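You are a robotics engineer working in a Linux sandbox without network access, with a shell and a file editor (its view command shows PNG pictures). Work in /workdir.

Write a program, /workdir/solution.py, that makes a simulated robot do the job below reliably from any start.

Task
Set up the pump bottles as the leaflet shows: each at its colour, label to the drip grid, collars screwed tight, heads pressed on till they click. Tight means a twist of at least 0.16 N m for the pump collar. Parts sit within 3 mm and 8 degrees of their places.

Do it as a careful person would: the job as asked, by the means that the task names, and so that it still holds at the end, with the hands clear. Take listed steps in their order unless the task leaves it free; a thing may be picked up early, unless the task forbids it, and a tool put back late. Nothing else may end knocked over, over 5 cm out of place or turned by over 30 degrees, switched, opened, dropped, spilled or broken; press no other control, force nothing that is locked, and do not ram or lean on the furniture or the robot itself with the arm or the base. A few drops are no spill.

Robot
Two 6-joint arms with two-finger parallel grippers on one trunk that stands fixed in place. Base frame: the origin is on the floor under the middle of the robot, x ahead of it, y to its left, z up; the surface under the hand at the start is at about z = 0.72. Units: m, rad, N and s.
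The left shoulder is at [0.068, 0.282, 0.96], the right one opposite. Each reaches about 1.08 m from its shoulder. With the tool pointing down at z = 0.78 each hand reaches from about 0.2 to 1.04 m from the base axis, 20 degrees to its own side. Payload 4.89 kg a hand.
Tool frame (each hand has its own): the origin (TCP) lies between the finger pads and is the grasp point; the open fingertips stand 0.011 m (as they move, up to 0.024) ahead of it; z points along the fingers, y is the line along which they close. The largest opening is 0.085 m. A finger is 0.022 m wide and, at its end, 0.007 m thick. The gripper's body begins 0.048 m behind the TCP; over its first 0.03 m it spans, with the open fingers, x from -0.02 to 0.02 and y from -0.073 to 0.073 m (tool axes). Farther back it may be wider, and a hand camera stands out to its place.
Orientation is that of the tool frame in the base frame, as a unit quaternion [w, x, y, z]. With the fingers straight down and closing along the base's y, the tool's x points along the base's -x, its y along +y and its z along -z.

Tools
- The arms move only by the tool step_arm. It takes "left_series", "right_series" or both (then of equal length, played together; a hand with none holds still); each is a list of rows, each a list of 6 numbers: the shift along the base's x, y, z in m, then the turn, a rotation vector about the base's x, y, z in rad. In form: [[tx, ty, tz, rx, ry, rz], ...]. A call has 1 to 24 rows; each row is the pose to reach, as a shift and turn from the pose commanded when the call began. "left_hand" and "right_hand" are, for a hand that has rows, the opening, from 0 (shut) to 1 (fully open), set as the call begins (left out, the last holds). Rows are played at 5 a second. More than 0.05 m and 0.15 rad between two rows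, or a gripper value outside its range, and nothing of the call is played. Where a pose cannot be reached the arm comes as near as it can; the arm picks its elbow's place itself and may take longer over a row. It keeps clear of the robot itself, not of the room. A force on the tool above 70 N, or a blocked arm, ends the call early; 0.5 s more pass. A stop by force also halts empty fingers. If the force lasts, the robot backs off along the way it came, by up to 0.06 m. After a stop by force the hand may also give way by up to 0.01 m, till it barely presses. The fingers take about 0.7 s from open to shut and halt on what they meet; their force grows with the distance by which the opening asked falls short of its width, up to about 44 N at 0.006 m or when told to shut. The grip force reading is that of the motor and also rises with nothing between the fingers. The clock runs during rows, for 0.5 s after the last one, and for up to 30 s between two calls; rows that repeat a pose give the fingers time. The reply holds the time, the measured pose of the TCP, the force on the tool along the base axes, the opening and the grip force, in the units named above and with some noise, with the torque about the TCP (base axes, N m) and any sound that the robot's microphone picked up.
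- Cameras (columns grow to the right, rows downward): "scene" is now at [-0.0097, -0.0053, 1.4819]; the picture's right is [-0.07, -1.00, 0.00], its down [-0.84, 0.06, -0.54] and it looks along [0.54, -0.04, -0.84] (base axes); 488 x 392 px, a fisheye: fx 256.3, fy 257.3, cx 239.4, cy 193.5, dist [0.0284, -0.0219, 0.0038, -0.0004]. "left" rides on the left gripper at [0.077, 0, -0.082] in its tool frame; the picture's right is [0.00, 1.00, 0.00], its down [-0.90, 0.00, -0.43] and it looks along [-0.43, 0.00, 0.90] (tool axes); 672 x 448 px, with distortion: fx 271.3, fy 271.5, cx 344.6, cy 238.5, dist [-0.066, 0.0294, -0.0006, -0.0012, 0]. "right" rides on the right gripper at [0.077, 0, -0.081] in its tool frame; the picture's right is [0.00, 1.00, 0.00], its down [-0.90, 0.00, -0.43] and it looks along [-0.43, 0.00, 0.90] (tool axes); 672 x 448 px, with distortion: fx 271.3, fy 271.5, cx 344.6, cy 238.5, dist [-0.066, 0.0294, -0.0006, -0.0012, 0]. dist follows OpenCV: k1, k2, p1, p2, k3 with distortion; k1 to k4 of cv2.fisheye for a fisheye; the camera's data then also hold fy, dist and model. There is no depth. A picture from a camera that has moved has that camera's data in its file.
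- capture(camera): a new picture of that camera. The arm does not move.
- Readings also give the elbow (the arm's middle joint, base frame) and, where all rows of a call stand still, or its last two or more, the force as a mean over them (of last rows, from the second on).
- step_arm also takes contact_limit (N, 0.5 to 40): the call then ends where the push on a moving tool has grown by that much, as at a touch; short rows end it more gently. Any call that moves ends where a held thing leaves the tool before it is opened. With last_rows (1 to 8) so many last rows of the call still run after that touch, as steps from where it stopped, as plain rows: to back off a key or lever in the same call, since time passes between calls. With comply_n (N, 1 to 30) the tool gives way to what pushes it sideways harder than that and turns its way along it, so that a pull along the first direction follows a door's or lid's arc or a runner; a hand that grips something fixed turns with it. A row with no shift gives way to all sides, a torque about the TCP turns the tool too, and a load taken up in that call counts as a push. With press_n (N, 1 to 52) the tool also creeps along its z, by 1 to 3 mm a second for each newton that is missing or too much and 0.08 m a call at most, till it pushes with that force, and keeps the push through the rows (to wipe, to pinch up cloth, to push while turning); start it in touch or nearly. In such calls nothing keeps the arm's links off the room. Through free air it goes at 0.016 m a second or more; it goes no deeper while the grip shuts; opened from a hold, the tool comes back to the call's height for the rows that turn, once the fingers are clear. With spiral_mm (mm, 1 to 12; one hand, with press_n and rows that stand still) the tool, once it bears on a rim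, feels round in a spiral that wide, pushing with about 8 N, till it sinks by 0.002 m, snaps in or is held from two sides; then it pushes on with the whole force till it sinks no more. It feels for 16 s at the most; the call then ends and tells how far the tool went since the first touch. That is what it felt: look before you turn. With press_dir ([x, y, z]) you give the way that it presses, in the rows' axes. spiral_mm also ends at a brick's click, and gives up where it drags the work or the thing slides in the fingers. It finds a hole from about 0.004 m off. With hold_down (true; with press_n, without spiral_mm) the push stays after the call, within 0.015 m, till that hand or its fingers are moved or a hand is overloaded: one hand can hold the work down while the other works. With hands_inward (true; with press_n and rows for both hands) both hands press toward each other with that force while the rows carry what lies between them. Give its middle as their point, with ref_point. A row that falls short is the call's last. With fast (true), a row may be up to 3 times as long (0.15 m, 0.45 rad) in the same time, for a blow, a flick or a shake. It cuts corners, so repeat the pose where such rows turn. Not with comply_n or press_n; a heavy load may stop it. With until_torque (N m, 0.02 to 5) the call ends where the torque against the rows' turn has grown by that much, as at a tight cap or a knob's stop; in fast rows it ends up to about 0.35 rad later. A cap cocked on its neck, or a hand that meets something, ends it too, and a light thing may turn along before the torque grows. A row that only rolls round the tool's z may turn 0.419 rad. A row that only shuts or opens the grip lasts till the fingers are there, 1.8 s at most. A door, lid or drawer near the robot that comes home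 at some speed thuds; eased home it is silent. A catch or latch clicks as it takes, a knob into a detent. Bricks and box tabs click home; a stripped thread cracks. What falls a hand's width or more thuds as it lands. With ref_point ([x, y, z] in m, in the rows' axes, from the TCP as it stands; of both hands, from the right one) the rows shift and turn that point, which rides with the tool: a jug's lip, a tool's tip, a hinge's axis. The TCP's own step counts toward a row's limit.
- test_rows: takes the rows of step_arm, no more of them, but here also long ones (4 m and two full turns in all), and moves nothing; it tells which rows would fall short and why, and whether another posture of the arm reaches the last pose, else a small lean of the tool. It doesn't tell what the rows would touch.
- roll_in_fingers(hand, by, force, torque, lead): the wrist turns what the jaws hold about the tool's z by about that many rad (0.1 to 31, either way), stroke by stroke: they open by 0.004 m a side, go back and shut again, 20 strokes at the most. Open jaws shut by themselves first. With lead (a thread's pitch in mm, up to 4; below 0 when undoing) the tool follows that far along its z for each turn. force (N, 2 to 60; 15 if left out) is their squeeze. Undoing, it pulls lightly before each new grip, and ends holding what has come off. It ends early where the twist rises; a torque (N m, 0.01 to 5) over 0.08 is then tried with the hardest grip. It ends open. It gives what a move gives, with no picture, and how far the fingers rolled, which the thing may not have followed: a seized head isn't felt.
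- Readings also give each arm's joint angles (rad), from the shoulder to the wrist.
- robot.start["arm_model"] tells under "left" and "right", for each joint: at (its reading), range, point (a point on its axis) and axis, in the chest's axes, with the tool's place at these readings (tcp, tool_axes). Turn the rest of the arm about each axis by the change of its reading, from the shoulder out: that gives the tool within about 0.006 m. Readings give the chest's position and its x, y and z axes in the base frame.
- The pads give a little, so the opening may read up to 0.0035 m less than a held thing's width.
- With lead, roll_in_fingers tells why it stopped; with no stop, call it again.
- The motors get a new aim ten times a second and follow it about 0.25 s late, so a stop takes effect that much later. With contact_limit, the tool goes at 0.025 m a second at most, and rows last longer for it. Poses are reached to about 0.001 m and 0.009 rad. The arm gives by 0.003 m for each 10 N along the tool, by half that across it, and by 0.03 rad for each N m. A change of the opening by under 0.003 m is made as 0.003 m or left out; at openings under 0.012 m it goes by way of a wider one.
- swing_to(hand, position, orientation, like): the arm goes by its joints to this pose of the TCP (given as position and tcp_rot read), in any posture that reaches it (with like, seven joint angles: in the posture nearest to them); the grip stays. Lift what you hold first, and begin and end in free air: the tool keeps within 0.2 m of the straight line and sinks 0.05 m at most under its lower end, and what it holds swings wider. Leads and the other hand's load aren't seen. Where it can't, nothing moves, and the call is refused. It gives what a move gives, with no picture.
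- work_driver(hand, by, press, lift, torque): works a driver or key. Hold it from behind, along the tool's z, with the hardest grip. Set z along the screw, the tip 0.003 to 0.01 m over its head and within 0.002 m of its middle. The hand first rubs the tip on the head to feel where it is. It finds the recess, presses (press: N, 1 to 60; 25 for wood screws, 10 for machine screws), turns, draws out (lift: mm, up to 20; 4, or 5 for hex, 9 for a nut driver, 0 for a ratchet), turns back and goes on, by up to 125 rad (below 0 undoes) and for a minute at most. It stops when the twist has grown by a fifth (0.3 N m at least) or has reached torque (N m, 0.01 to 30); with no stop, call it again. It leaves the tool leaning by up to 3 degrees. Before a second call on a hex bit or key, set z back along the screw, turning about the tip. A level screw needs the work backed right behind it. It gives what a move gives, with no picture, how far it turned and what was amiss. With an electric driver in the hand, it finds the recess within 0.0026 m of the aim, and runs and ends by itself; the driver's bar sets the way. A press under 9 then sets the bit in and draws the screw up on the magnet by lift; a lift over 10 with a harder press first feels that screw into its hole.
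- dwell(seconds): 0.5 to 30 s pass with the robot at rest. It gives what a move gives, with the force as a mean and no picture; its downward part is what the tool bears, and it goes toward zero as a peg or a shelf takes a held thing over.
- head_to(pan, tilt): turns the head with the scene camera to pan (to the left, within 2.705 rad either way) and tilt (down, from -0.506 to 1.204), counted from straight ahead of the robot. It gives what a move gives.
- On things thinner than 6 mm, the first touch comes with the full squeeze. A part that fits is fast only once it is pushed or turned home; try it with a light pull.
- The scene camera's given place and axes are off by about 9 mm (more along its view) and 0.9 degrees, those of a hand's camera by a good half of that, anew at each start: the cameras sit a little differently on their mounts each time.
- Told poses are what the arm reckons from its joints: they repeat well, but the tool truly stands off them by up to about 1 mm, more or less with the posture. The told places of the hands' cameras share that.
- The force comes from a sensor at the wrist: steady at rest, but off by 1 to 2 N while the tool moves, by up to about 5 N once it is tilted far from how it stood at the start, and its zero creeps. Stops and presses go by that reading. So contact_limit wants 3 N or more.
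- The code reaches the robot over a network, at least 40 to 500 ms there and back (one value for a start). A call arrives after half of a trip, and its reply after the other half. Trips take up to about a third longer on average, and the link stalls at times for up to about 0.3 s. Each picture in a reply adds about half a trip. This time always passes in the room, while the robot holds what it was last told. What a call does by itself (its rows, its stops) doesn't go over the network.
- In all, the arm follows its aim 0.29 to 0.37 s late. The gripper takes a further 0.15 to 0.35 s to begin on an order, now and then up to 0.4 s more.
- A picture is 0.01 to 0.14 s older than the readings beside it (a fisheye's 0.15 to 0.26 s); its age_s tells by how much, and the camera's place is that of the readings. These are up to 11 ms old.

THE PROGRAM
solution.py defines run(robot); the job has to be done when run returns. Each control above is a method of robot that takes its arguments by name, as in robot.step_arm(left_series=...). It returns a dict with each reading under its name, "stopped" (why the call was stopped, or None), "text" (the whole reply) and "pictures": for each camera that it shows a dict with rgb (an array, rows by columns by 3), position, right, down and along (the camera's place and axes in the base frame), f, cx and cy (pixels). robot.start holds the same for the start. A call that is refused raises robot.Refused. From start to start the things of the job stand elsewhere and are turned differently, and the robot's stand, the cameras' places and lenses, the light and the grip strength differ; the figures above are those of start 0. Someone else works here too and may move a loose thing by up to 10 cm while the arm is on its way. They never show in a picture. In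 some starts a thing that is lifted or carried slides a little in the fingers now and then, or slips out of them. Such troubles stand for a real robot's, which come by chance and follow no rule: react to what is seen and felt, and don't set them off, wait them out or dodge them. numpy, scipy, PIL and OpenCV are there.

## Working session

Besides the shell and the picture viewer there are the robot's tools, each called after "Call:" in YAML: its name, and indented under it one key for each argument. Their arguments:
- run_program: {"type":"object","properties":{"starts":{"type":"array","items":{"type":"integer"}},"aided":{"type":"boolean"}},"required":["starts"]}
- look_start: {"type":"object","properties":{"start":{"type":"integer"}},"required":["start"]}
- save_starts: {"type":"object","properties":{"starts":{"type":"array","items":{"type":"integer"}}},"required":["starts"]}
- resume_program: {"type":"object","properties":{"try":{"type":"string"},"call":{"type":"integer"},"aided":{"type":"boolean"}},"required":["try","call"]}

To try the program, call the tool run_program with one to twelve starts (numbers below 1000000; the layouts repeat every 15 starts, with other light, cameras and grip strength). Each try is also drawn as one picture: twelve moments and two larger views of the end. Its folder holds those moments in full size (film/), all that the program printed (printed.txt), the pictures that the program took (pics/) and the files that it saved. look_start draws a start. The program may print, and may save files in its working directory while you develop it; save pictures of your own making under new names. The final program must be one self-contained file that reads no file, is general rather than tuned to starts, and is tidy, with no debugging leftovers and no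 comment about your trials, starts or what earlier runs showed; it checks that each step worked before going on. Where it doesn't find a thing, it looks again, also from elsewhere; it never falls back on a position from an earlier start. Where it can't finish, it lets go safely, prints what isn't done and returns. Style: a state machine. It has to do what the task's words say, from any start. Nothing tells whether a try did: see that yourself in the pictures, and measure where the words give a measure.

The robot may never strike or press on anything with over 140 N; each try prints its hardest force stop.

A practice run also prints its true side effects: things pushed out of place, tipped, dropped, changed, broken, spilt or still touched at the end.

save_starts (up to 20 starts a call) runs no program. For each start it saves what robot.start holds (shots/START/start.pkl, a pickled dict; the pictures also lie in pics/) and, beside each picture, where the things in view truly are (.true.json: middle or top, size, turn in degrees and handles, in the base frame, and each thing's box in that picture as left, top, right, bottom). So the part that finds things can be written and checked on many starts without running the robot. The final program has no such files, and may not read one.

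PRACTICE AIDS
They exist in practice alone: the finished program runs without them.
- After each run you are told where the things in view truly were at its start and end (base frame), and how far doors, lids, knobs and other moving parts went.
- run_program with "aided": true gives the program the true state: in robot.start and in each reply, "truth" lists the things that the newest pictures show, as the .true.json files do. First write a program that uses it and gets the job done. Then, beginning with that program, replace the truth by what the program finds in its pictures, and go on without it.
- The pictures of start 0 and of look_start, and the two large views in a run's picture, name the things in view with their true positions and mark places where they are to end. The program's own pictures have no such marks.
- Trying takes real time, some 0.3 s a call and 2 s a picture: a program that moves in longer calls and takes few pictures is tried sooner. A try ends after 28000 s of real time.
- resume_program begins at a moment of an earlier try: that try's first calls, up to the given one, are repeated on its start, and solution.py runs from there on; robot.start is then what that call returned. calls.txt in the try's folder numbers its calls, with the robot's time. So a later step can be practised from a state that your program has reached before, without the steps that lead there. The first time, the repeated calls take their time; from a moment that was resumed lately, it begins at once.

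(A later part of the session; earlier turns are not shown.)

```bash
cd /workdir; sed -n 440,880p src/f_job.py
```

```text
        ahead, across, along = self.arm.pose.R.T
        pads = self.arm.pose.at(EZ * 18 * MM)

        def fit(pose, play, reaches):
            return fit_shape(shape, pose, [view], [
                slide(ahead, max(play, 0.7) * MM), slide(across, 0.5 * MM), slide(along, play * MM),
                swing(across, pads, 1.5 * play * DEG), swing(ahead, pads, 0.3 * DEG),
                swing(pose.R[:, 2], pose.p, 5 * DEG)], reaches)

        def best_near(poses):
            return max((fit(pose, *search) for pose in poses for search in ((0.7, (5, 3, 2, 1.5)), (2.5, (9, 6, 4, 2, 1.5)))),
                       key=lambda other: other.support)

        best, moved = fit(held, 0.25, (3, 2, 1.5)), best_near(self.thing.kind.rolled(held))
        if moved.support > best.support + 0.08:
            best = moved
        if best.support < 0.65:
            swung = best_near(Pose(pads, turn(across * angle * DEG)) @ held.shifted(along * slip * MM - pads)
                              for angle in range(-48, 49, 8) for slip in (0, 4))
            swung = best_near(self.thing.kind.rolled(swung.pose))
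            if swung.support > best.support + 0.15:
                best = swung
        if best.support > 0.4:
            self.plan.grip = best.pose.inverse() @ self.arm.pose

    def seat_in(self, step, view, screens):
        """Where a step's thing belongs; a bottle has a little play in its pocket."""
        place = self.stand @ step.place
        stack = [(other.kind.shape, Pose(EZ * other.height * MM)) for other in self.steps
                 if other.done and other.place is step.place and other is not step]
        if stack:
            others = [(shape, pose) for shape, pose in self.obstacles() if pose.level_distance(place) > 5 * MM]
            fit = fit_shape(Assembly(stack), place, [view], standing(place, 0.7 * MM, 0.2 * MM), (3, 2, 1.5),
                            others + screens)
            if fit.support > 0.5 and fit.pose.distance(place) < 2.5 * MM:
                place = Pose(fit.pose.p, place.R)
        return place.raised(step.height * MM)

    def examine(self, step):
        """Look for a step's thing at or a little above its seat, from other sides too if need be."""
        kind, sightings = step.kind, []
        for heading in (90, 130, 50):
            above = Pose((self.stand @ step.seat).p, tool_axes(self.stand.yaw + heading * DEG))
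            self.travel(self.over(above), opening=FULL_OPENING)
            view = self.arm.look()
            self.follow_stand(view)
            seat = self.stand @ step.seat
            seat = self.seat_in(step, view, [(kind.shape, seat), (kind.shape, seat.raised(kind.loose_at * MM))])
            hiding = [(shape, pose.raised(-1.2 * MM)) for shape, pose in self.obstacles()
                      if shape is not kind.shape or pose.distance(seat) > 5 * MM]
            for pose in (pose.raised(height * MM) for pose in kind.rolled(seat) for height in (0, 4.5, 9)):
                freedoms = standing(pose, 0.2 * MM, 3 * MM) + [swing(axis, pose.p, 0.5 * DEG) for axis in (EX, EY)]
                sightings.append((seat, fit_shape(kind.shape, pose, [view], freedoms, screens=hiding)))
            if max(fit.support for _, fit in sightings) > 0.55:
                break
        return max(sightings, key=lambda sighting: sighting[1].evidence)

    # ---- getting to know the table

    def park(self):
        spare = Arm(self.robot, "right")
        spare.move(spare.pose.raised(1.1 - spare.pose.p[2]), Pose((0.35, -0.55, 1.1), spare.pose.R))
        return State.SURVEY

    def survey(self):
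        """Take pictures of the whole table, each time from other places, and find the stand in them."""
        aside = (0, 10, -8)[(self.visits[State.SURVEY] - 1) % 3]
        self.views = []
        for radius, tilt, bearings in ((0.58, 0, (5, -25, -55)), (0.78, 15, (-55, -25, 5))):
            for bearing in (np.array(bearings) + aside) * DEG:
                point = (*(SHOULDER + turn(EZ * bearing) @ EX * radius)[:2], CLEAR_Z)
                self.arm.travel(Pose(point, tool_axes(bearing, tilt * DEG)), CLEAR_Z,
                                opening=None if self.holding else FULL_OPENING)
                self.views.append(self.arm.look())
                self.views[-1].screens += self.load()
        look, freedoms = replace(STAND_LOOK, shape=self.assembly()), standing if self.steps else adrift
        fits = [fit for view in self.views for fit in find(look, [view], *TABLE_CIRCLE, freedoms=freedoms)]
        if not fits:
            return State.SURVEY
        pose = max(fits, key=lambda fit: fit.evidence).pose
        self.stand = Pose.upright(*pose.p[:2], TABLE_Z, pose.yaw)
        return State.CALIBRATE if not self.steps else State.CARRY if self.holding else State.TAKE_STOCK

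    def calibrate(self):
        """Look at the stand from several sides to learn how the camera sits, and read its tabs."""
        close = []
        for heading, tilt in ((160, 0), (90, 25), (25, 0), (90, -10)):
            middle = self.stand.at(EZ * 25 * MM)
            self.travel(self.arm.vantage(middle, self.stand.yaw + heading * DEG, tilt * DEG, 0.24))
            close.append(self.arm.look())
        fit = calibrate_mount(self.views + close, self.stand)
        if fit.support < 0.65:
            return State.SURVEY
        self.stand, self.arm.mount = fit.pose, close[0].mount
        tabs = self.stand.at(np.array(TABS) * MM)
        self.steps = leaflet_steps(max(itertools.permutations(COLOURS), key=lambda colours: sum(
            view.feature(colour, tab).sum() for view in close for colour, tab in zip(colours, tabs))))
        return State.TAKE_STOCK

    def take_stock(self):
        """Find all else in the survey's pictures; at a second try also what has fallen."""
        self.loose, self.thing = [], None
        self.furniture = [(look.shape, fit.pose) for look, number in ((TRAY_LOOK, 2), (LEAFLET_LOOK, 1))
                          for fit in find(look, self.views, *TABLE_CIRCLE)[:number]]
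        for kind in KINDS:
            self.search(kind, self.views, *TABLE_CIRCLE)
        if self.step is None and self.visits[State.TAKE_STOCK] == 1 and any(map(self.missing, KINDS)):
            return State.SURVEY
        for kind in KINDS:
            self.search(kind, self.views, *TABLE_CIRCLE, fallen=True)
        return State.CHOOSE

    def look_around(self):
        """It isn't known where or how the thing lies: look at its last known place from three sides."""
        kind, middle = self.thing.kind, np.r_[self.thing.middle[:2], TABLE_Z + 30 * MM]
        self.loose, self.thing = [thing for thing in self.loose if thing is not self.thing], None
        bearing = Posture(Pose(middle, tool_axes(0))).bearing + (0, 25, -25)[(self.visits[State.LOOK_AROUND] - 1) % 3] * DEG
        views = []
        for aside in (-100, 0, 100):
            self.travel(self.over(self.arm.vantage(middle, bearing + aside * DEG, 0, 0.28)), opening=FULL_OPENING)
            views.append(self.arm.look())
        self.follow_stand(min(views, key=lambda view: view.camera.level_distance(self.stand)))
        self.search(kind, views, middle, 0.24, fallen=True)
        for thing in self.loose:
            if not thing.views and np.linalg.norm((thing.middle - middle)[:2]) < 0.08:
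                thing.views = views
        return State.CHOOSE

    # ---- taking a thing to its place

    def choose(self):
        """Take the leaflet's next step with the nearest thing that it can use, or first with one that has fallen."""
        waiting = [step for step in self.steps if not step.done]
        if not waiting:
            return State.INSPECT
        pairs = [(step, thing) for step in waiting for thing in self.loose
                 if thing.kind is step.kind and step.kind.shape is waiting[0].kind.shape]
        if not pairs:
            return State.SURVEY
        self.step, self.thing = min(pairs, key=lambda pair: np.linalg.norm(pair[1].pose.p - SHOULDER) - pair[1].astray)
        return State.APPROACH

    def approach(self):
        """Hover over the thing and see whether it is still there."""
        thing, kind = self.thing, self.thing.kind
        if thing.astray and not thing.views:
            return State.LOOK_AROUND
        self.plan = self.planner().plan(thing.pose)
        if self.plan is None:
            return State.SWEEP if thing.views else State.LOOK_AROUND
        pose = self.plan.pose
        self.hover(self.plan.take, gape(self.plan.width))
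        if thing.astray:
            thing.pose = pose
            return State.GRASP
        thing.views = [self.arm.look()]
        fits = find(kind.look, thing.views, pose.p, 0.13, self.obstacles(), hints=[pose])
        if not fits:
            return State.LOOK_AROUND
        thing.pose = kind.turned_like(min((fit.pose for fit in fits), key=pose.distance), pose)
        return State.GRASP if thing.pose.distance(pose) < 6 * MM and thing.pose.angle(pose) < 12 * DEG else State.APPROACH

    def sweep(self):
        """The hand has no room to take the thing: push it into the open with the shut fingertips."""
        arm, thing = self.arm, self.thing
        way = self.planner().sweep(thing.shape, thing.pose)
        if way is None:
            print(f"No way to take the {thing.kind.name} where it is.")
            return State.SURVEY
        start, end = way
        self.hover(start, 0)
        if arm.move(backed(start, 0.03), stride=8 * MM, contact_limit=5) and arm.move(start, stride=3 * MM, contact_limit=4):
            arm.move(end, stride=4 * MM, contact_limit=6)
            thing.pose = thing.pose.shifted(arm.pose.p - start.p)
            arm.move(arm.pose.shifted(unit(start.p - end.p) * 4 * MM), rest=0)
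        arm.move(backed(arm.pose, 0.04), stride=0.01)
        return State.LOOK_AROUND

    def grasp(self):
        """Look again from just above the thing; then come down, shut the fingers and lift it."""
        arm, thing, kind, plan = self.arm, self.thing, self.thing.kind, self.plan
        take = thing.pose @ plan.grip
        free = arm.move(backed(take, 0.03), stride=8 * MM, contact_limit=5)
        view = arm.look()
        near, both = (thing.fit(views, self.obstacles()) for views in ([view], [*thing.views, view]))
        thing.views = ()
        if free and near.support > 0.5 and both.support > 0.5 and both.pose.distance(thing.pose) < 6 * MM:
            thing.pose = kind.turned_like(both.pose, thing.pose)
            sag = min((z - thing.pose.p[2] for z in kind.look.floors), key=abs)
            thing.pose = thing.pose.raised(0.7 * sag if abs(sag) < 1.5 * MM and not thing.astray else 0)
            take = thing.pose @ plan.grip
            free = arm.move(take, stride=4 * MM, contact_limit=5)
            if free:
                plan.grip = thing.pose.inverse() @ arm.pose
                arm.set_fingers(0)
                self.holding = self.still_holding()
                if self.holding:
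                    arm.move(arm.pose.raised(kind.lift * MM), stride=15 * MM, rest=0)
                    return State.CARRY
                arm.set_fingers(gape(plan.width))
        if not free:
            self.shunned.append(take)
        arm.move(backed(arm.pose, 0.04))
        return State.APPROACH

    def set_down(self):
        """Turn a fallen thing up and put it into a tray, from where it can be taken the usual way."""
        arm, thing, plan = self.arm, self.thing, self.plan
        layby = self.planner().layby(plan)
        if layby is None:
            return State.GIVE_UP
        self.travel(self.over(layby @ plan.grip))
        before = plan.grip
        self.follow_load(arm.look())
        if plan.grip.angle(before) > 8 * DEG:
            return State.SET_DOWN
        put = layby @ plan.grip
        arm.move(put.raised(0.02))
        free_push = arm.push
        arm.move(put.raised(-5 * MM), stride=2 * MM, contact_limit=4)
        arm.ease(free_push)
        arm.set_fingers(gape(plan.width))
        self.holding, thing.pose, thing.astray = False, layby, layby.lean > 10 * DEG
        arm.move(backed(arm.pose, 0.04), stride=0.01)
        return State.APPROACH

    def carry(self):
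        """Bring the thing high over its seat and see whether the stand is still there."""
        if self.plan.rest:
            return State.SET_DOWN
        self.travel(self.over(self.stand @ self.step.seat @ self.plan.grip))
        if not self.still_holding():
            return State.RECOVER
        view, before = self.arm.look(), self.stand
        self.follow_load(view)
        if not self.follow_stand(view):
            return State.SURVEY
        return State.SEAT if self.stand.distance(before) < 15 * MM else State.CARRY

    def seat(self):
        """Line the thing up just over its seat, lower it until it touches, and let go if it is in."""
        arm, kind = self.arm, self.step.kind
        arm.move((self.stand @ self.step.seat @ self.plan.grip).raised((kind.entry + 10) * MM))
        view, before = arm.look(), self.stand
        self.follow_load(view)
        if not self.follow_stand(view) or self.stand.distance(before) > 6 * MM:
            return State.CARRY
        seat = self.seat_in(self.step, view, self.load())
        put = seat @ self.plan.grip
        arm.move(put.raised((kind.entry + 3) * MM), stride=4 * MM)
        free_push = arm.push

        def stands_proud(height=max(kind.loose_at, 1.5)):
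            return (arm.pose.p[2] - put.p[2]) / MM > height + 2

        if kind.entry > 20:
            arm.move(put.raised((kind.loose_at + 6) * MM), stride=4 * MM, rest=0, contact_limit=4)
        if not arm.reply["stopped"]:
            arm.move(put.raised(-3 * MM), stride=1 * MM, contact_limit=4)
        if stands_proud() and self.visits[State.SEAT] > 1 and self.still_holding():
            arm.rest(press_n=8, press_dir=DOWN, spiral_mm=2)
        if kind is HEAD_KIND and not stands_proud(kind.entry):
            self.step.fastened = self.work_on(seat, put)
        if not self.still_holding():
            return State.RECOVER
        if stands_proud():
            arm.move(arm.pose.raised(put.p[2] + (kind.entry + 10) * MM - arm.pose.p[2]), stride=10 * MM)
            return State.SEAT
        arm.ease(free_push)
        arm.set_fingers(gape(self.plan.width))
        self.holding = self.thing.astray = False
        return State.VERIFY

    def verify(self):
        """Look at what was done. A collar or a head is never taken off again: the bottle would come with it."""
        step, kind = self.step, self.step.kind
        self.arm.move(backed(self.arm.pose, 0.04), stride=0.02, rest=0)
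        seat, fit = self.examine(step)
        if fit.support < SEEN:
            self.thing.pose, step.fastened = seat, False
            return State.LOOK_AROUND
        pose = self.thing.pose = kind.turned_like(fit.pose, seat)
        down = pose.p[2] + pose.lean * kind.shape.high[0] < seat.p[2] + 3.5 * MM
        if kind is HEAD_KIND and abs(wrap(pose.yaw - seat.yaw)) > 4.5 * DEG:
            self.thing.pose = Pose.upright(*seat.p[:2], pose.p[2], pose.yaw)
            return State.ALIGN
        if kind.loose_at:
            self.thing.pose = seat.raised(pose.p[2] - seat.p[2])
            if not (step.fastened and down):
                step.fastened = False
                return State.TIGHTEN if kind is COLLAR_KIND else State.PRESS
            if not self.collar().fastened:
                return State.RETIGHTEN
        elif not down or pose.level_distance(seat) > 2.2 * MM or pose.angle(seat) > 6 * DEG:
            return State.APPROACH
        step.done = True
        self.loose.remove(self.thing)
        self.visits.clear()
        self.shunned.clear()
        return State.CHOOSE

    # ---- fastening

    def tighten(self):
        """Run the collar down in strokes with a light grip, slowly near its seat, then twist it tight."""
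        arm, collar = self.arm, self.thing.pose
        if not self.straddle(collar):
            return State.VERIFY
        height = arm.pose.p[2]
        quick = (collar.p[2] - (self.stand @ self.step.seat).p[2] - 1.6 * MM) / THREAD_LEAD
        turned = 0.0
        while turned < 36 and not self.step.fastened:
            arm.roll(STROKE_END - arm.wrist, height - arm.pose.p[2])
            arm.move(Pose((*collar.p[:2], height), arm.pose.R))
            free_push, free_twist = arm.push, arm.twist
            arm.set_fingers(COLLAR_TOUCHED)
            seated = False
            while not seated and arm.wrist > 0.2 - STROKE_END:
                start = arm.wrist
                angle = min(start + STROKE_END, quick - turned if turned < quick - 0.1 else 0.9)
                sink = angle * THREAD_LEAD + (1 * MM if arm.push - free_push < 2 else 0)
                ran = arm.roll(-angle, -sink, 0.4 if turned < quick - 0.1 else 0.04, until_torque=0.08)
                turned += start - arm.wrist
                seated = not ran or arm.twist - free_twist > 0.12
            if seated:
                self.step.fastened = self.twist_tight(free_push, free_twist)
                turned += 1
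            height = arm.pose.p[2]
            arm.ease(free_push)
            arm.set_fingers(COLLAR_FREE)
        return State.VERIFY

    def straddle(self, collar):
        """Lower the open fingers around a collar on its bottle; tells whether they got there."""
        take = collar.raised(1 * MM) @ COLLAR_KIND.grip()
        self.arm.move(take.raised(0.05), opening=COLLAR_FREE, rest=0)
        return self.arm.move(take, stride=5 * MM, contact_limit=5)

    def twist_tight(self, free_push, free_twist):
        """With the hardest grip, bearing down to steady the stand, turn in small steps; tells whether it is tight."""
        arm = self.arm
        arm.set_fingers(0)
        arm.move(arm.pose.raised(-GIVE * np.clip(7 - arm.push + free_push, 0, 7)))
        for _ in range(25):
            twist = arm.twist - free_twist
            if twist > TIGHT or arm.wrist < -2.95:
                break
            arm.roll(-0.012 if twist > 0.1 else -0.02)
        return arm.twist - free_twist > TIGHT

    def work_on(self, seat, put):
        """Press the held head onto its stem, easing it on with slight twists; tells whether it clicked."""
        arm, twists = self.arm, np.outer((1, 1, 0, -1, -1, 0) * 2, (0, 0, 0, 0, 0, 0.08))
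        self.collar().fastened = False
        arm.rest(4, press_n=10, press_dir=DOWN)
        for force in (15, 18, 18, 20, 20, 22):
            if not arm.heard_click and arm.pose.p[2] > put.p[2] - 1 * MM:
                arm.step(twists, press_n=force, press_dir=DOWN, ref_point=(seat.p - arm.pose.p).tolist())
        return arm.heard_click

    def align(self):
        """Turn the head on its stem until its spout faces the grid."""
        arm, head = self.arm, self.thing.pose
        self.collar().fastened = False
        take = head.raised(2 * MM) @ HEAD_KIND.grip()
        arm.move(take.raised(0.025), opening=gape(HEAD_KIND.width * MM))
        if arm.move(take, stride=4 * MM, contact_limit=5):
            arm.set_fingers(0)
            arm.roll(wrap(self.stand.yaw - head.yaw), pace=0.06, until_torque=0.15)
            arm.set_fingers(gape(HEAD_KIND.width * MM))
        return State.VERIFY

    def press(self):
        """Push the head home with the shut fingertips, harder and harder until it clicks."""
        arm, reach = self.arm, HEAD.high[2] + fingertip(0)
        self.collar().fastened = False
        touch = Pose(self.thing.pose.at(EZ * reach), tool_axes(self.stand.yaw + np.pi / 2))
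        home = (self.stand @ self.step.seat).p[2] + reach
        arm.move(touch.raised(0.025), rest=0)
        arm.move(touch.raised(6 * MM), opening=0, rest=5)
        free_push = arm.push
        arm.move(touch.raised(-4 * MM), stride=2 * MM, contact_limit=4)
        for force in (20, 30, 40, 52):
            if not self.step.fastened:
                arm.rest(6, press_n=force)
                self.step.fastened = arm.heard_click or arm.pose.p[2] < home + 1.5 * MM
        arm.ease(free_push)
        return State.VERIFY

    def retighten(self):
        """Work on a head can jolt its collar loose: twist the collar tight once more."""
        arm, collar = self.arm, self.collar()
        if self.straddle(Pose.upright(*self.thing.pose.p[:2], (self.stand @ collar.seat).p[2], self.stand.yaw + 10 * DEG)):
            free_push = arm.push
            collar.fastened = self.twist_tight(free_push, arm.twist)
            arm.ease(free_push)
            arm.set_fingers(COLLAR_FREE)
        return State.VERIFY

    # ---- troubles and the end

    def recover(self):
        """After a stopped move: go on with what is still held, else see where it has got to."""
        arm = self.arm
        dropped = self.holding and not self.still_holding()
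        if dropped:
            self.holding = False
            self.thing.pose = arm.pose @ self.plan.grip.inverse()
            if self.thing.pose.level_distance(self.stand @ self.step.seat) < 15 * MM:
                return State.VERIFY
        elif not self.holding and self.plan:
            arm.set_fingers(max(arm.opening, gape(self.plan.width)))
        arm.move(within_reach(arm.pose.raised(0.04)), stride=0.02)
        return State.CARRY if self.holding else State.LOOK_AROUND if dropped else State.SURVEY

    def inspect(self):
        """See that the grid and the heads are still there, and take the hand away."""
        self.thing = None
        for step in self.steps:
            if step.kind in (GRID_KIND, HEAD_KIND) and self.examine(step)[1].support < SEEN:
                step.done = step.fastened = False
                return State.SURVEY
        self.arm.move(within_reach(self.arm.pose.raised(CLEAR_Z - self.arm.pose.p[2])))
        return State.DONE

    def give_up(self):
        """Put back what is held and take the hand away."""
        arm = self.arm
        if self.holding and self.still_holding():
            put = self.thing.pose @ self.plan.grip
            self.travel(put.raised(self.thing.kind.lift * MM))
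            arm.move(put.raised(-4 * MM), stride=3 * MM, contact_limit=4)
        if self.plan:
            arm.set_fingers(max(arm.opening, gape(self.plan.width)))
        self.holding = False
        arm.move(backed(arm.pose, 0.04), within_reach(arm.pose.raised(max(CLEAR_Z - arm.pose.p[2], 0.04))))
        return State.DONE


def run(robot):
    Job(robot).run()
```

```bash
cd /workdir; cat src/e_arm.py; grep -n -B14 -A12 'Interrupted\|fell short' runs/043_start36/trace.txt | cut -c1-200 | head -90
```

```text
# ----------------------------------------------------------------------------------------------
# The arms
# ----------------------------------------------------------------------------------------------

FULL_OPENING = 0.085
SHOULDER = np.array([0.06, 0.42, 0.96])     # where the first two axes of the left arm meet
LONGEST_STRETCH = 0.803
JOINT_RADIUS = 0.065
GIVE = 0.5 * MM                             # how far the arm yields to a newton along the tool


def tool_axes(heading, tilt=0.0):
    """The tool pointing down, then leant by tilt toward a heading; its camera trails behind."""
    return turn(EZ * heading) @ turn(-EY * tilt) @ np.diag([-1.0, 1.0, -1.0])


class Posture:
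    """How the left arm stands for a pose of its tool."""

    def __init__(self, tool):
        along = tool.R[:, 2]
        wrist = tool.p - along * 0.242
        x, y, _ = wrist - SHOULDER
        self.bearing = np.arctan2(y, x) + np.arcsin(min(0.134 / np.hypot(x, y), 1))
        across = turn(EZ * self.bearing) @ EY
        link = unit(np.cross(along, across))
        bend = wrist - 0.1 * link
        self.joints = np.array([tool.p - along * 0.17, wrist, bend, bend + 0.127 * across])
        self.stretch = np.linalg.norm(np.cross(bend - SHOULDER, across))    # of upper arm and forearm
        self.roll = np.arctan2(-link @ tool.R[:, 1], -link @ tool.R[:, 0])  # of the wrist's last joint
        self.possible = self.stretch < LONGEST_STRETCH and abs(self.roll) < 2.8 and abs(along @ across) < 0.9


def reachable(tool, rise):
    """Whether the arm reaches a pose, and one that much higher."""
    return Posture(tool).possible and Posture(tool.raised(rise)).possible


def within_reach(tool):
    """The pose, drawn toward the shoulder as far as the arm's length demands."""
    for _ in range(100):
        if Posture(tool).stretch < LONGEST_STRETCH:
            break
        tool = tool.shifted(unit((SHOULDER - tool.p) * (1, 1, 0)) * 4 * MM)
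    return tool


def backed(tool, height):
    """The pose that much higher on the line along which the open fingers come and go."""
    way = EZ - tool.R[:, 2]
    return tool.shifted(way * height / way[2])


class Stopped(Exception):
    """A move ended early that was not meant to."""


class Arm:
    def __init__(self, robot, side):
        self.robot, self.side = robot, side
        self.reply = robot.start
        self.pose = self.measured()
        self.mount = Pose()
        self.told_mounts = []
        self._note_camera(robot.start["pictures"][side])

    def reading(self, name):
        return np.array(self.reply[f"{self.side}_{name}"])

    def measured(self):
        w, x, y, z = self.reading("tcp_rot")
        return Pose(self.reading("position"), Rotation.from_quat([x, y, z, w]).as_matrix())

    @property
    def opening(self):
        return float(self.reading("opening"))

    @property
    def wrist(self):
        return self.reading("joint angles")[-1]

    @property
    def push(self):
        return self.reading("ft_force")[2]

    @property
    def twist(self):
        return self.reading("ft_torque")[2]

    @property
    def heard_click(self):
        sounds = [line for line in self.reply["text"].splitlines() if "heard" in line]
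        return any("snap" in line or "click" in line for line in sounds)

    def _note_camera(self, picture):
        """Average the camera's told place on the tool; it then gives the tool's pose with less noise."""
        told = told_pose(picture)
        self.told_mounts.append(self.measured().inverse() @ told)
        turns = Rotation.from_matrix([m.R for m in self.told_mounts])
        self.told_mount = Pose(np.median([m.p for m in self.told_mounts], 0), turns.mean().as_matrix())
        self.pose = told @ self.told_mount.inverse()

    def look(self):
        picture = self.robot.capture(camera=self.side)["pictures"][self.side]
        self._note_camera(picture)
        return View(picture, self.mount, [(gripper_shape(round(self.opening, 4)), self.pose)])

    def vantage(self, point, heading, tilt, distance):
        """The tool's pose from which the camera sees a point from this far, clear of the fingers."""
        axes = tool_axes(heading, tilt)
        camera = Pose(R=axes) @ self.told_mount
        return within_reach(Pose(point - camera.at(unit(np.array([0, -0.14, 1])) * distance), axes))

    def step(self, rows, opening=None, **options):
        """One call with rows that count from the pose commanded last; tells whether they ran to their end."""
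        options[f"{self.side}_series"] = np.asarray(rows, float).tolist()
        if opening is not None:
            options[f"{self.side}_hand"] = float(np.clip(opening / FULL_OPENING, 0, 1))
        self.reply = self.robot.step_arm(**options)
        self.pose = self.measured()
        if self.reply["stopped"] and not options.keys() & {"contact_limit", "until_torque", "press_n"}:
            raise Stopped(self.reply["stopped"])
        return not self.reply["stopped"]

    def rest(self, rows=3, **options):
        return self.step(np.zeros((rows, 6)), **options)

    def set_fingers(self, opening):
        self.rest(1, opening=opening)

    def move(self, *goals, stride=0.04, rest=2, **options):
        """Go through the goals in straight lines, a stride for each row, and rest at the last."""
        poses, start = [], self.pose
        for goal in goals:
            spin = turn_of(goal.R @ start.R.T)
            n = int(max(start.distance(goal) / stride, np.linalg.norm(spin) / 0.125)) + 1
            poses += [Pose(start.p + (goal.p - start.p) * k / n, turn(spin * k / n) @ start.R) for k in range(1, n + 1)]
            start = goal
        poses += [start] * rest
        for first in range(0, len(poses), 24):
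            batch = poses[first:first + 24]
            if not self.step([np.r_[p.p - self.pose.p, turn_of(p.R @ self.pose.R.T)] for p in batch], **options):
                return False
            if self.pose.distance(batch[-1]) < 1.5 * MM:
                self.pose = batch[-1]
        return True

    def travel(self, goal, height, **options):
        """Go to a pose by way of a height, turning the way that the wrist's range allows."""
        start, end = (within_reach(p.raised(max(height - p.p[2], 0))) for p in (self.pose, goal))
        first, last = Posture(start), Posture(end)
        spin = last.roll - first.roll + wrap(last.bearing - first.bearing)
        lean = turn_of(end.spun(-spin).R @ start.R.T)
        shares = np.linspace(0, 1, int(abs(spin) / 1.2) + 2)
        way = [Pose(start.p + (end.p - start.p) * k, turn(lean * k) @ start.R).spun(spin * k) for k in shares]
        self.move(*map(within_reach, way), goal, **options)
        if self.pose.distance(goal) > 10 * MM:
            raise Stopped("the arm fell short")

    def roll(self, angle, rise=0.0, pace=0.4, **options):
        """Turn the upright tool about its axis in one call, rising evenly."""
        n = int(np.ceil(abs(angle) / pace - 1e-6)) or 1
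        shares = np.minimum(np.arange(1, min(n + 2, 24) + 1) / n, 1)
        return self.step(np.outer(shares, (0, 0, rise, 0, 0, angle)), **options)

    def ease(self, free_push):
        """Back off until the tool no longer bears on what is under it."""
        for _ in range(3):
            if self.push - free_push > 2:
                self.move(self.pose.raised(0.9 * GIVE * (self.push - free_push)))
```

```bash
cd /workdir; sed -n '/TAKE_STOCK 1/,$p' runs/043_start36/trace.txt | cut -c1-180 | sed -n 10,120p; cat runs/043_start36/printed.txt
```

```text
    find HEAD 2.3s [437.4 -71.3 724. ] y-132.8 l0.0 n170 s0.98 | [483.3 -21.  724.1] y-132.3 l0.0 n168 s0.98 | [ 391.3 -121.   724. ] y-132.9 l0.0 n170 s0.96
CHOOSE 1 
APPROACH 1 drip grid in its frame
    plan 0.1s [894.8 356.6 724.3] y41.6 l0.0 heading 42 tilt -0 stretch 0.727 roll 0.64 cost 0.6 w 36.0
  #22 t78 r16 o=45  [894.6 356.7 894.3] j0.64 F [0.4, -0.2, -0.1] Tz -0.01 o45.2 
  #23 look
    find GRID 0.6s [895.1 356.6 724.3] y-138.4 l0.0 n298 s0.98
HARNESS 22 1
SWEEP 0 drip grid in its frame
  #24 t84 r18 o=0  [873.9 381.  892.3] j-0.96 F [0.2, -0.4, -0.8] Tz -0.01 o0.0 
  #25 t90 r16  conta=5 [873.5 380.8 782.8] j-0.96 F [0.1, 0.4, -0.3] Tz -0.01 o0.0 
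  #26 t94 r13  conta=4 [873.8 381.2 752.1] j-0.96 F [0.2, 0.3, -0.5] Tz 0.00 o0.0 
  #27 t98 r18  conta=6 [914.3 335.3 752. ] j-0.91 F [0.1, 0.7, -0.4] Tz -0.01 o0.0 
  #28 t99 r1   [911.8 338.3 752.2] j-0.91 F [0.1, -0.3, -0.4] Tz 0.00 o0.0 
  #29 t102 r7   [912.  338.4 792.5] j-0.91 F [0.2, -0.2, -0.4] Tz -0.01 o0.0 
LOOK_AROUND 1 drip grid in its frame
  #30 t105 r13 o=85  [934.2 317.9 935.4] j-1.75 F [-0.1, 0.3, -0.2] Tz -0.01 o85.2 
  #31 look
  #32 t110 r18 o=85  [928.  311.8 936.1] j-0.00 F [0.5, 0.2, -0.4] Tz 0.01 o85.2 
  #33 look
  #34 t115 r18 o=85  [932.9 303.9 935.6] j1.76 F [-0.1, 0.5, -0.8] Tz 0.01 o85.2 
  #35 look
    fit STAND+0 d [-0.2  0.3 -0.1] [ 0.   0.  -0.1] n 86 s 0.97
    find STAND+0 0.1s [722.9 122.2 719.7] y-122.1 l0.0 n86 s0.97
    find GRID 2.5s [934.1 313.4 723.8] y42.3 l0.0 n900 s0.93
CHOOSE 2 drip grid in its frame
APPROACH 2 drip grid in its frame
    plan 1.5s [934.1 313.4 723.8] y42.3 l0.0 heading -138 tilt -50 stretch 0.646 roll -2.40 cost 37.6 w 36.0
  #36 t126 r24 o=45  [834.8 249.4 907.9] j-0.66 F [-0.9, -0.3, 0.4] Tz -0.07 o45.2 
  #37 t130 r16 o=45  [821.7 210.5 892.9] j-2.31 F [1.2, 1.1, -1.8] Tz 0.02 o45.2 
  #38 look
    find GRID 0.6s [933.9 314.  724. ] y42.4 l0.0 n300 s0.88
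GRASP 1 drip grid in its frame
  #39 t137 r17  conta=5 [857.6 245.4 784.1] j-2.38 F [0.5, 0.7, -1.2] Tz 0.00 o45.2 
  #40 look
    fit GRID d [-0.1 -0.6  0.5] [ 0.   0.  -0.1] n 300 s 0.97
    fit GRID d [-0.1 -0.5  0.5] [ 0.   0.  -0.1] n 600 s 0.94
  #41 t141 r11  conta=5 [868.5 254.3 754.7] j-2.40 F [0.9, 0.7, -1.1] Tz 0.02 o45.2 
  #42 t143 r1 o=0  [868.5 254.2 754.8] j-2.40 F [1.0, 0.7, -0.9] Tz 0.01 o36.0 
  #43 t144 r3   [868.6 254.2 784.1] j-2.40 F [0.5, 0.7, -1.7] Tz -0.01 o36.0 
CARRY 1 drip grid in its frame
  #44 t149 r24   [790.6 246.9 899. ] j-0.59 F [-1.5, -0.8, 1.0] Tz -0.18 o36.0 left hand out of reach, approached as far as the arm can: row 16 (row 16: joint 3 at its end (1 is at
  #45 t149 r12   [790.6 246.9 899. ] j-0.59 F [-1.5, -0.8, 1.0] Tz -0.18 o36.0 left hand out of reach, approached as far as the arm can: row 16 (row 16: joint 3 at its end (1 is at
RECOVER 1 drip grid in its frame
  #46 t151 r5   [766.9 252.1 938.8] j-0.59 F [-1.9, -0.5, 0.2] Tz -0.20 o36.0 
CARRY 2 drip grid in its frame
  #47 t152 r22   [748.5 251.9 932.4] j-0.39 F [-2.0, -1.0, 0.5] Tz -0.24 o36.0 left hand out of reach, approached as far as the arm can: row 4 (row 4: joint 3 at its end (1 is at t
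RECOVER 2 drip grid in its frame
  #48 t154 r5   [721.7 258.8 972.7] j-0.39 F [-1.9, 0.0, 0.4] Tz -0.13 o36.0 
CARRY 3 drip grid in its frame
  #49 t159 r20   [733.2 220.4 901.4] j0.68 F [-2.5, 1.0, 0.1] Tz 0.23 o36.0 
  #50 look
    load GRID d [-0.3 -0.1 -0. ] [-0.1 -0.   0.1] n 291 firm 0.84 best 0.89
    fit STAND+0 d [ 0.1 -0.6  0.1] [0.  0.  0.1] n 245 s 0.99
SEAT 1 drip grid in its frame
  #51 t162 r6   [733.9 219.7 776.6] j0.67 F [-2.8, 1.4, 0.3] Tz 0.32 o36.0 
  #52 look
    load GRID d [0.1 0.  0. ] [ 0.1 -0.  -0. ] n 291 firm 0.85 best 0.85
    fit STAND+0 d [ 0.2  0.1 -0. ] [0. 0. 0.] n 367 s 0.93
  #53 t164 r4   [733.8 219.5 769.8] j0.67 F [-2.2, 1.1, 0.0] Tz 0.25 o36.0 
  #54 t167 r13  conta=4 [734.  220.  763.1] j0.68 F [-2.1, 0.6, 0.8] Tz 0.20 o36.0 stopped in row 10 : touch; the commanded pose now lies on the row's line, as far along as the too
  #55 t168 r1 o=45  [734.  220.  763.1] j0.68 F [-2.2, 0.8, 0.1] Tz 0.21 o44.8 
VERIFY 1 drip grid in its frame
  #56 t170 r3   [743.4 235.3 803.4] j0.66 F [-2.4, 1.2, 0.5] Tz 0.25 o44.8 
  #57 t175 r22 o=85  [686.2 144.  892.6] j-0.34 F [-0.4, -0.3, -0.2] Tz 0.00 o84.8 
  #58 look
    fit STAND+0 d [-0.1  0.4 -0.3] [ 0.  0. -0.] n 577 s 0.74
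    find STAND+0 0.6s [723.2 122.  719.3] y-121.9 l0.0 n577 s0.75
    exam GRID d [-0.1 -0.3  1.4] [ 0.  -0.   0.2] n 270 s 0.95
Interrupted in CARRY: row 1 steps farther than a row can; nothing moved
Interrupted in CARRY: the arm fell short
Not done: teal bottle at its tab; orange bottle at its tab; purple bottle at its tab; insert in the teal bottle; insert in the orange bottle; insert in the purple bottle; collar tight on the teal bottle; collar tight on the orange bottle; collar tight on the purple bottle; head clicked onto the teal bottle; head clicked onto the orange bottle; head clicked onto the purple bottle
```

```bash
cd /workdir; cat dev/d20.py; cat dev/base.py | head -60; ls shots | tr '\n' ' '; cat dev/trace.py; cat dev/mkdrop.sh
```

```text
exec(open('/workdir/dev/base.py').read()); exec(open('/workdir/src/f_job.py').read())
U=lambda x,y,z,a: Pose.upright(x*MM,y*MM,z*MM,a*DEG)
for stand,B in ((U(706,196,720,-118),U(951.5,364.1,724,51)),(U(767,151,720,-136),U(1069,353,724,46)),(U(710,143,720,-101),U(989,324,724,42))):
  obs=[(STAND,stand),(TRAY,B@U(0,61,-4,0)@U(0,0,0,90))]+[(BOTTLE,B@U(x,0,0,180)) for x in (-73,0,73)]
  P=Planner(GRID_KIND,stand@leaflet_steps(COLOURS)[0].seat,obs,[])
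  for x,gap,yaw in ((0,80,0),(0,55,0),(0,50,0),(0,36,0),(20,30,0),(0,23,0),(-20,23,0),(0,18,0),(20,15,0),(-25,10,0),(10,40,15)):
    pose=(B@Pose((x*MM,(40.6+gap)*MM,0))).spun(yaw*DEG)
    t=time.time(); p=P.plan(pose)
    print(x,gap,yaw,'%.1fs'%(time.time()-t),p and (round(p.cost,1),round(p.room*1e3,1),(p.grip.at(EZ*fingertip(0.036))*1e3).round(),p.grip.R[:,2].round(2),round(Posture(p.take).roll,1),round(Posture(P.seat@p.grip).roll,1)))
import sys,glob,os,json,pickle,time
sys.path.insert(0,'/workdir/dev')
for _f in sorted(glob.glob('/workdir/src/[a-e]_*.py')): exec(open(_f).read())
from util import load,save
def fmt(p): return '%s yaw %.2f lean %.2f'%((p.p*1e3).round(2),p.yaw/DEG,p.lean/DEG)
CAM=Pose([0.07675,0,-0.0814],Rotation.from_matrix(np.array([[0,1,0],[-0.9026,0,-0.4305],[-0.4305,0,0.9026]]).T).as_matrix())
def mkview(path,mount=Pose(),w=0.085):
    v=View(load(path),mount); v.screens=[(gripper_shape(w),v.told@CAM.inverse())]; return v
def tile(ims,cols):
    h=max(i.shape[0] for i in ims); w=max(i.shape[1] for i in ims); rows=(len(ims)+cols-1)//cols
    W=np.zeros((rows*h,cols*w,3),'u1')
    for k,i in enumerate(ims): W[(k//cols)*h:(k//cols)*h+i.shape[0],(k%cols)*w:(k%cols)*w+i.shape[1]]=i
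    return W
def draw(view,items,scale=3,crop=None):
    im=cv2.resize(view.rgb.astype('u1'),None,fx=scale,fy=scale,interpolation=cv2.INTER_CUBIC); allp=[]
    for it in items:
        pts,px,nr=view.outline(it[0],it[1],it[2] if len(it)>2 else ())
        if not len(px): continue
        allp.append(px); off,st=view.find_edges(px,nr,1.5)
        for p,o,s in zip(px,off,st):
            q=(p+0.5)*scale-0.5
            cv2.circle(im,(int(q[0]*8),int(q[1]*8)),7,(0,255,0) if abs(o)<0.8 and s>7 else (255,0,0),-1,cv2.LINE_AA,3)
    if crop=='auto' and allp:
        a=np.vstack(allp); lo=np.maximum(a.min(0)-12,0).astype(int); hi=(a.max(0)+12).astype(int); crop=(*lo,*hi)
    if crop is not None and crop!='auto': im=im[crop[1]*scale:crop[3]*scale,crop[0]*scale:crop[2]*scale]
    return im
M13=Pose(np.array([-1.46,1.66,-3.3])*MM,turn(np.array([-0.18,-0.06,-0.89])*DEG))
def runpic(run,call):
    """picture file of the look with this call number in the trace"""
    d=glob.glob(f'/workdir/runs/{run}*')[0]
    looks=[int(l.split()[0][1:]) for l in open(d+'/trace.txt') if l.rstrip().endswith(' look')]
    return sorted(glob.glob(d+'/pics/*left.png'),key=lambda p:int(os.path.basename(p).split('_')[0]))[1:][looks.index(int(call))]
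import re
def mount(s):
    if s==13: return M13
    mp,mR,sp,sR=pickle.load(open(f'/tmp/mo{s}.pkl','rb')); return Pose(mp,mR)
def looks(run,pat):
    L=open(f'/workdir/runs/{run}/trace.txt').read().split('\n')
    return [[int(m.split()[0][1:]) for m in L[i+1:i+7] if m.endswith(' look')][0] for i,l in enumerate(L) if re.match(pat,l)]
def runmount(run):
    f=f'/tmp/mount_{run}.pkl'
    if not os.path.exists(f):
        L=open(glob.glob(f'/workdir/runs/{run}*')[0]+'/trace.txt').read().split('TAKE_STOCK')[0]
        V=[mkview(runpic(run,c)) for c in re.findall(r'#(\d+) look',L)][-10:]
        m=re.search(r'find STAND\+0 \S+ \[ *(\S+) +(\S+) +\S+ *\] y(\S+)',L)
        fit=calibrate_mount(V,Pose.upright(float(m[1])*MM,float(m[2])*MM,TABLE_Z,float(m[3])*DEG))
        pickle.dump((V[0].mount.p,V[0].mount.R),open(f,'wb'))
    return Pose(*pickle.load(open(f,'rb')))
0 1 10 11 12 13 14 2 3 4 5 6 7 8 9 

# ---- development trace (not part of the final program)
import time as _time
_log=open('trace.txt','w')
def _say(*a): print(*a,file=_log,flush=True)
def _f(p): return '%s y%.1f l%.1f'%((p.p*1e3).round(1),p.yaw/DEG,p.lean/DEG)
_names={id(v):k for k,v in list(globals().items()) if isinstance(v,Shape)}
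def _nm(s): return _names.get(id(s)) or _names[id(s.parts[0][0])]+'+%d'%(len(s.parts)-1)
_quiet=[0]; _fits=[]; _depth=[0]; _n=[0]; _job=[None]
_fit_shape,_find=fit_shape,find
def fit_shape(shape,pose,*a,**k):
    f=_fit_shape(shape,pose,*a,**k)
    if not _depth[0] and not (_quiet[0] and not isinstance(shape,Assembly)): _say('    fit',_nm(shape),'d',((f.pose.p-pose.p)*1e3).round(1),(turn_of(f.pose.R@pose.R.T)/DEG).round(1),'n',f.count,'s %.2f'%f.support)
    _fits.append(f)
    return f
def find(look,views,*a,**k):
    _depth[0]+=1; t=_time.process_time(); r=_find(look,views,*a,**k); _depth[0]-=1
    _say('    find',_nm(look.shape),'%.1fs'%(_time.process_time()-t),' | '.join('%s n%d s%.2f'%(_f(f.pose),f.count,f.support) for f in r)); return r
_step,_look=Arm.step,Arm.look
def _step2(s,rows,opening=None,**o):
    try: return _step(s,rows,opening,**dict(o))
    finally:
        _n[0]+=1; r=s.reply; extra=[l for l in r['text'].split('\n') if not l.startswith(('left_','right_','chest','head pan','clock','left joints','right joints'))]
        _say('  #%d t%.0f'%(_n[0],r['clock']),'r%d'%len(rows),'' if opening is None else 'o=%.0f'%(opening*1e3),' '.join('%s=%s'%(k[:5],v) for k,v in o.items() if k!='press_dir'),(s.pose.p*1e3).round(1),'j%.2f'%s.wrist,'F',r[s.side+'_ft_force'],'Tz %.2f'%s.twist,'o%.1f'%(s.opening*1e3),' '.join(extra).replace('(left hand)','').replace('the force on the tool changed by as much as was asked','touch')[:150])
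def _look2(s):
    _n[0]+=1; _say('  #%d look'%_n[0]); return _look(s)
Arm.step,Arm.look=_step2,_look2
_plan,_layby=Planner.plan,Planner.layby; _pd=[0]
def _tool(T): P=Posture(T); return 'heading %.0f tilt %.0f stretch %.3f roll %.2f'%(np.arctan2(-T.R[0,1],T.R[1,1])/DEG,np.sign(T.R[2,0])*-(np.pi-T.lean)/DEG,P.stretch,P.roll)
def _plan2(s,pose):
    t=_time.process_time(); _pd[0]+=1; p=_plan(s,pose); _pd[0]-=1
    if not _pd[0]: _say('    plan %.1fs'%(_time.process_time()-t),_f(pose),p and _tool(p.take)+' cost %.1f w %.1f'%(p.cost,p.width*1e3))
    return p
def _layby2(s,plan):
    t=_time.process_time(); _pd[0]+=1; p=_layby(s,plan); _pd[0]-=1
    if not _pd[0]: _say('    layby %.1fs'%(_time.process_time()-t),p and _f(p)+' '+_tool(p@plan.grip))
    return p
Planner.plan,Planner.layby=_plan2,_layby2
_tfind=Tumbled.find; _recs=[]
import pickle as _pk
def _tfind2(s,views,centre,radius,screens,hints=()):
    _depth[0]+=1; t=_time.process_time(); r=_tfind(s,views,centre,radius,screens,hints); _depth[0]-=1
    _say('    tumbled',_nm(s.shape),'%.1fs'%(_time.process_time()-t),' | '.join('%s n%d s%.2f'%(_f(f.pose),f.count,f.support) for f in r))
    _recs.append(dict(call=_n[0],n=len(views),shape=_nm(s.shape),feature=s.feature,centre=centre,radius=radius,screens=[(_nm(a),b.p,b.R) for a,b in screens],hints=[(b.p,b.R) for b in hints],mount=(views[0].mount.p,views[0].mount.R),found=[(f.pose.p,f.pose.R,f.support) for f in r]))
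    _pk.dump(_recs,open('tumbled.pkl','wb')); return r
Tumbled.find=_tfind2
def _wrap(name):
    m=getattr(Job,name)
    def w(s):
        _job[0]=s; _say(name.upper(),s.visits[State[name.upper()]],s.step.name if s.step else ''); return m(s)
    setattr(Job,name,w)
for _s in State:
    if _s is not State.DONE: _wrap(_s.name.lower())
_fl,_ex=Job.follow_load,Job.examine
def _fl2(s,view):
    _quiet[0]=1; _fits.clear(); a=s.load()[0][1]; _fl(s,view); b=s.load()[0][1]; _quiet[0]=0; T=s.arm.pose.R
    _say('    load',_nm(s.thing.shape),'d',((b.p-a.p)@T*1e3).round(1),(turn_of(b.R@a.R.T)@T/DEG).round(1),'n',_fits[0].count,'firm %.2f best %.2f'%(_fits[0].support,max(f.support for f in _fits)))
def _ex2(s,step):
    _quiet[0]=1; seat,f=_ex(s,step); _quiet[0]=0; p=step.kind.turned_like(f.pose,seat)
    _say('    exam',_nm(step.kind.shape),'d',((p.p-seat.p)*1e3).round(1),(turn_of(p.R@seat.R.T)/DEG).round(1),'n',f.count,'s %.2f'%f.support); return seat,f
Job.follow_load,Job.examine=_fl2,_ex2
_sweep=Planner.sweep
def _sweep2(s,shape,pose):
    t=_time.process_time(); p=_sweep(s,shape,pose)
    _say('    sweep %.1fs'%(_time.process_time()-t),_f(pose),p and _tool(p[0])+' shift %s'%((p[1].p-p[0].p)*1e3).round())
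    return p
Planner.sweep=_sweep2
#!/bin/sh
# usage: mkdrop.sh "'grid','bottle at'" share seed [only]
cd /workdir; ./build.sh; cat dev/drop1.py >> solution.py; echo "DROP,SHARE,SEED=($1,),$2,$3" >> solution.py
[ -n "$4" ] && cat >> solution.py <<EE
_steps0=leaflet_steps
def leaflet_steps(c): return _steps0(c)[:$4]
EE
python3 -m py_compile solution.py
```

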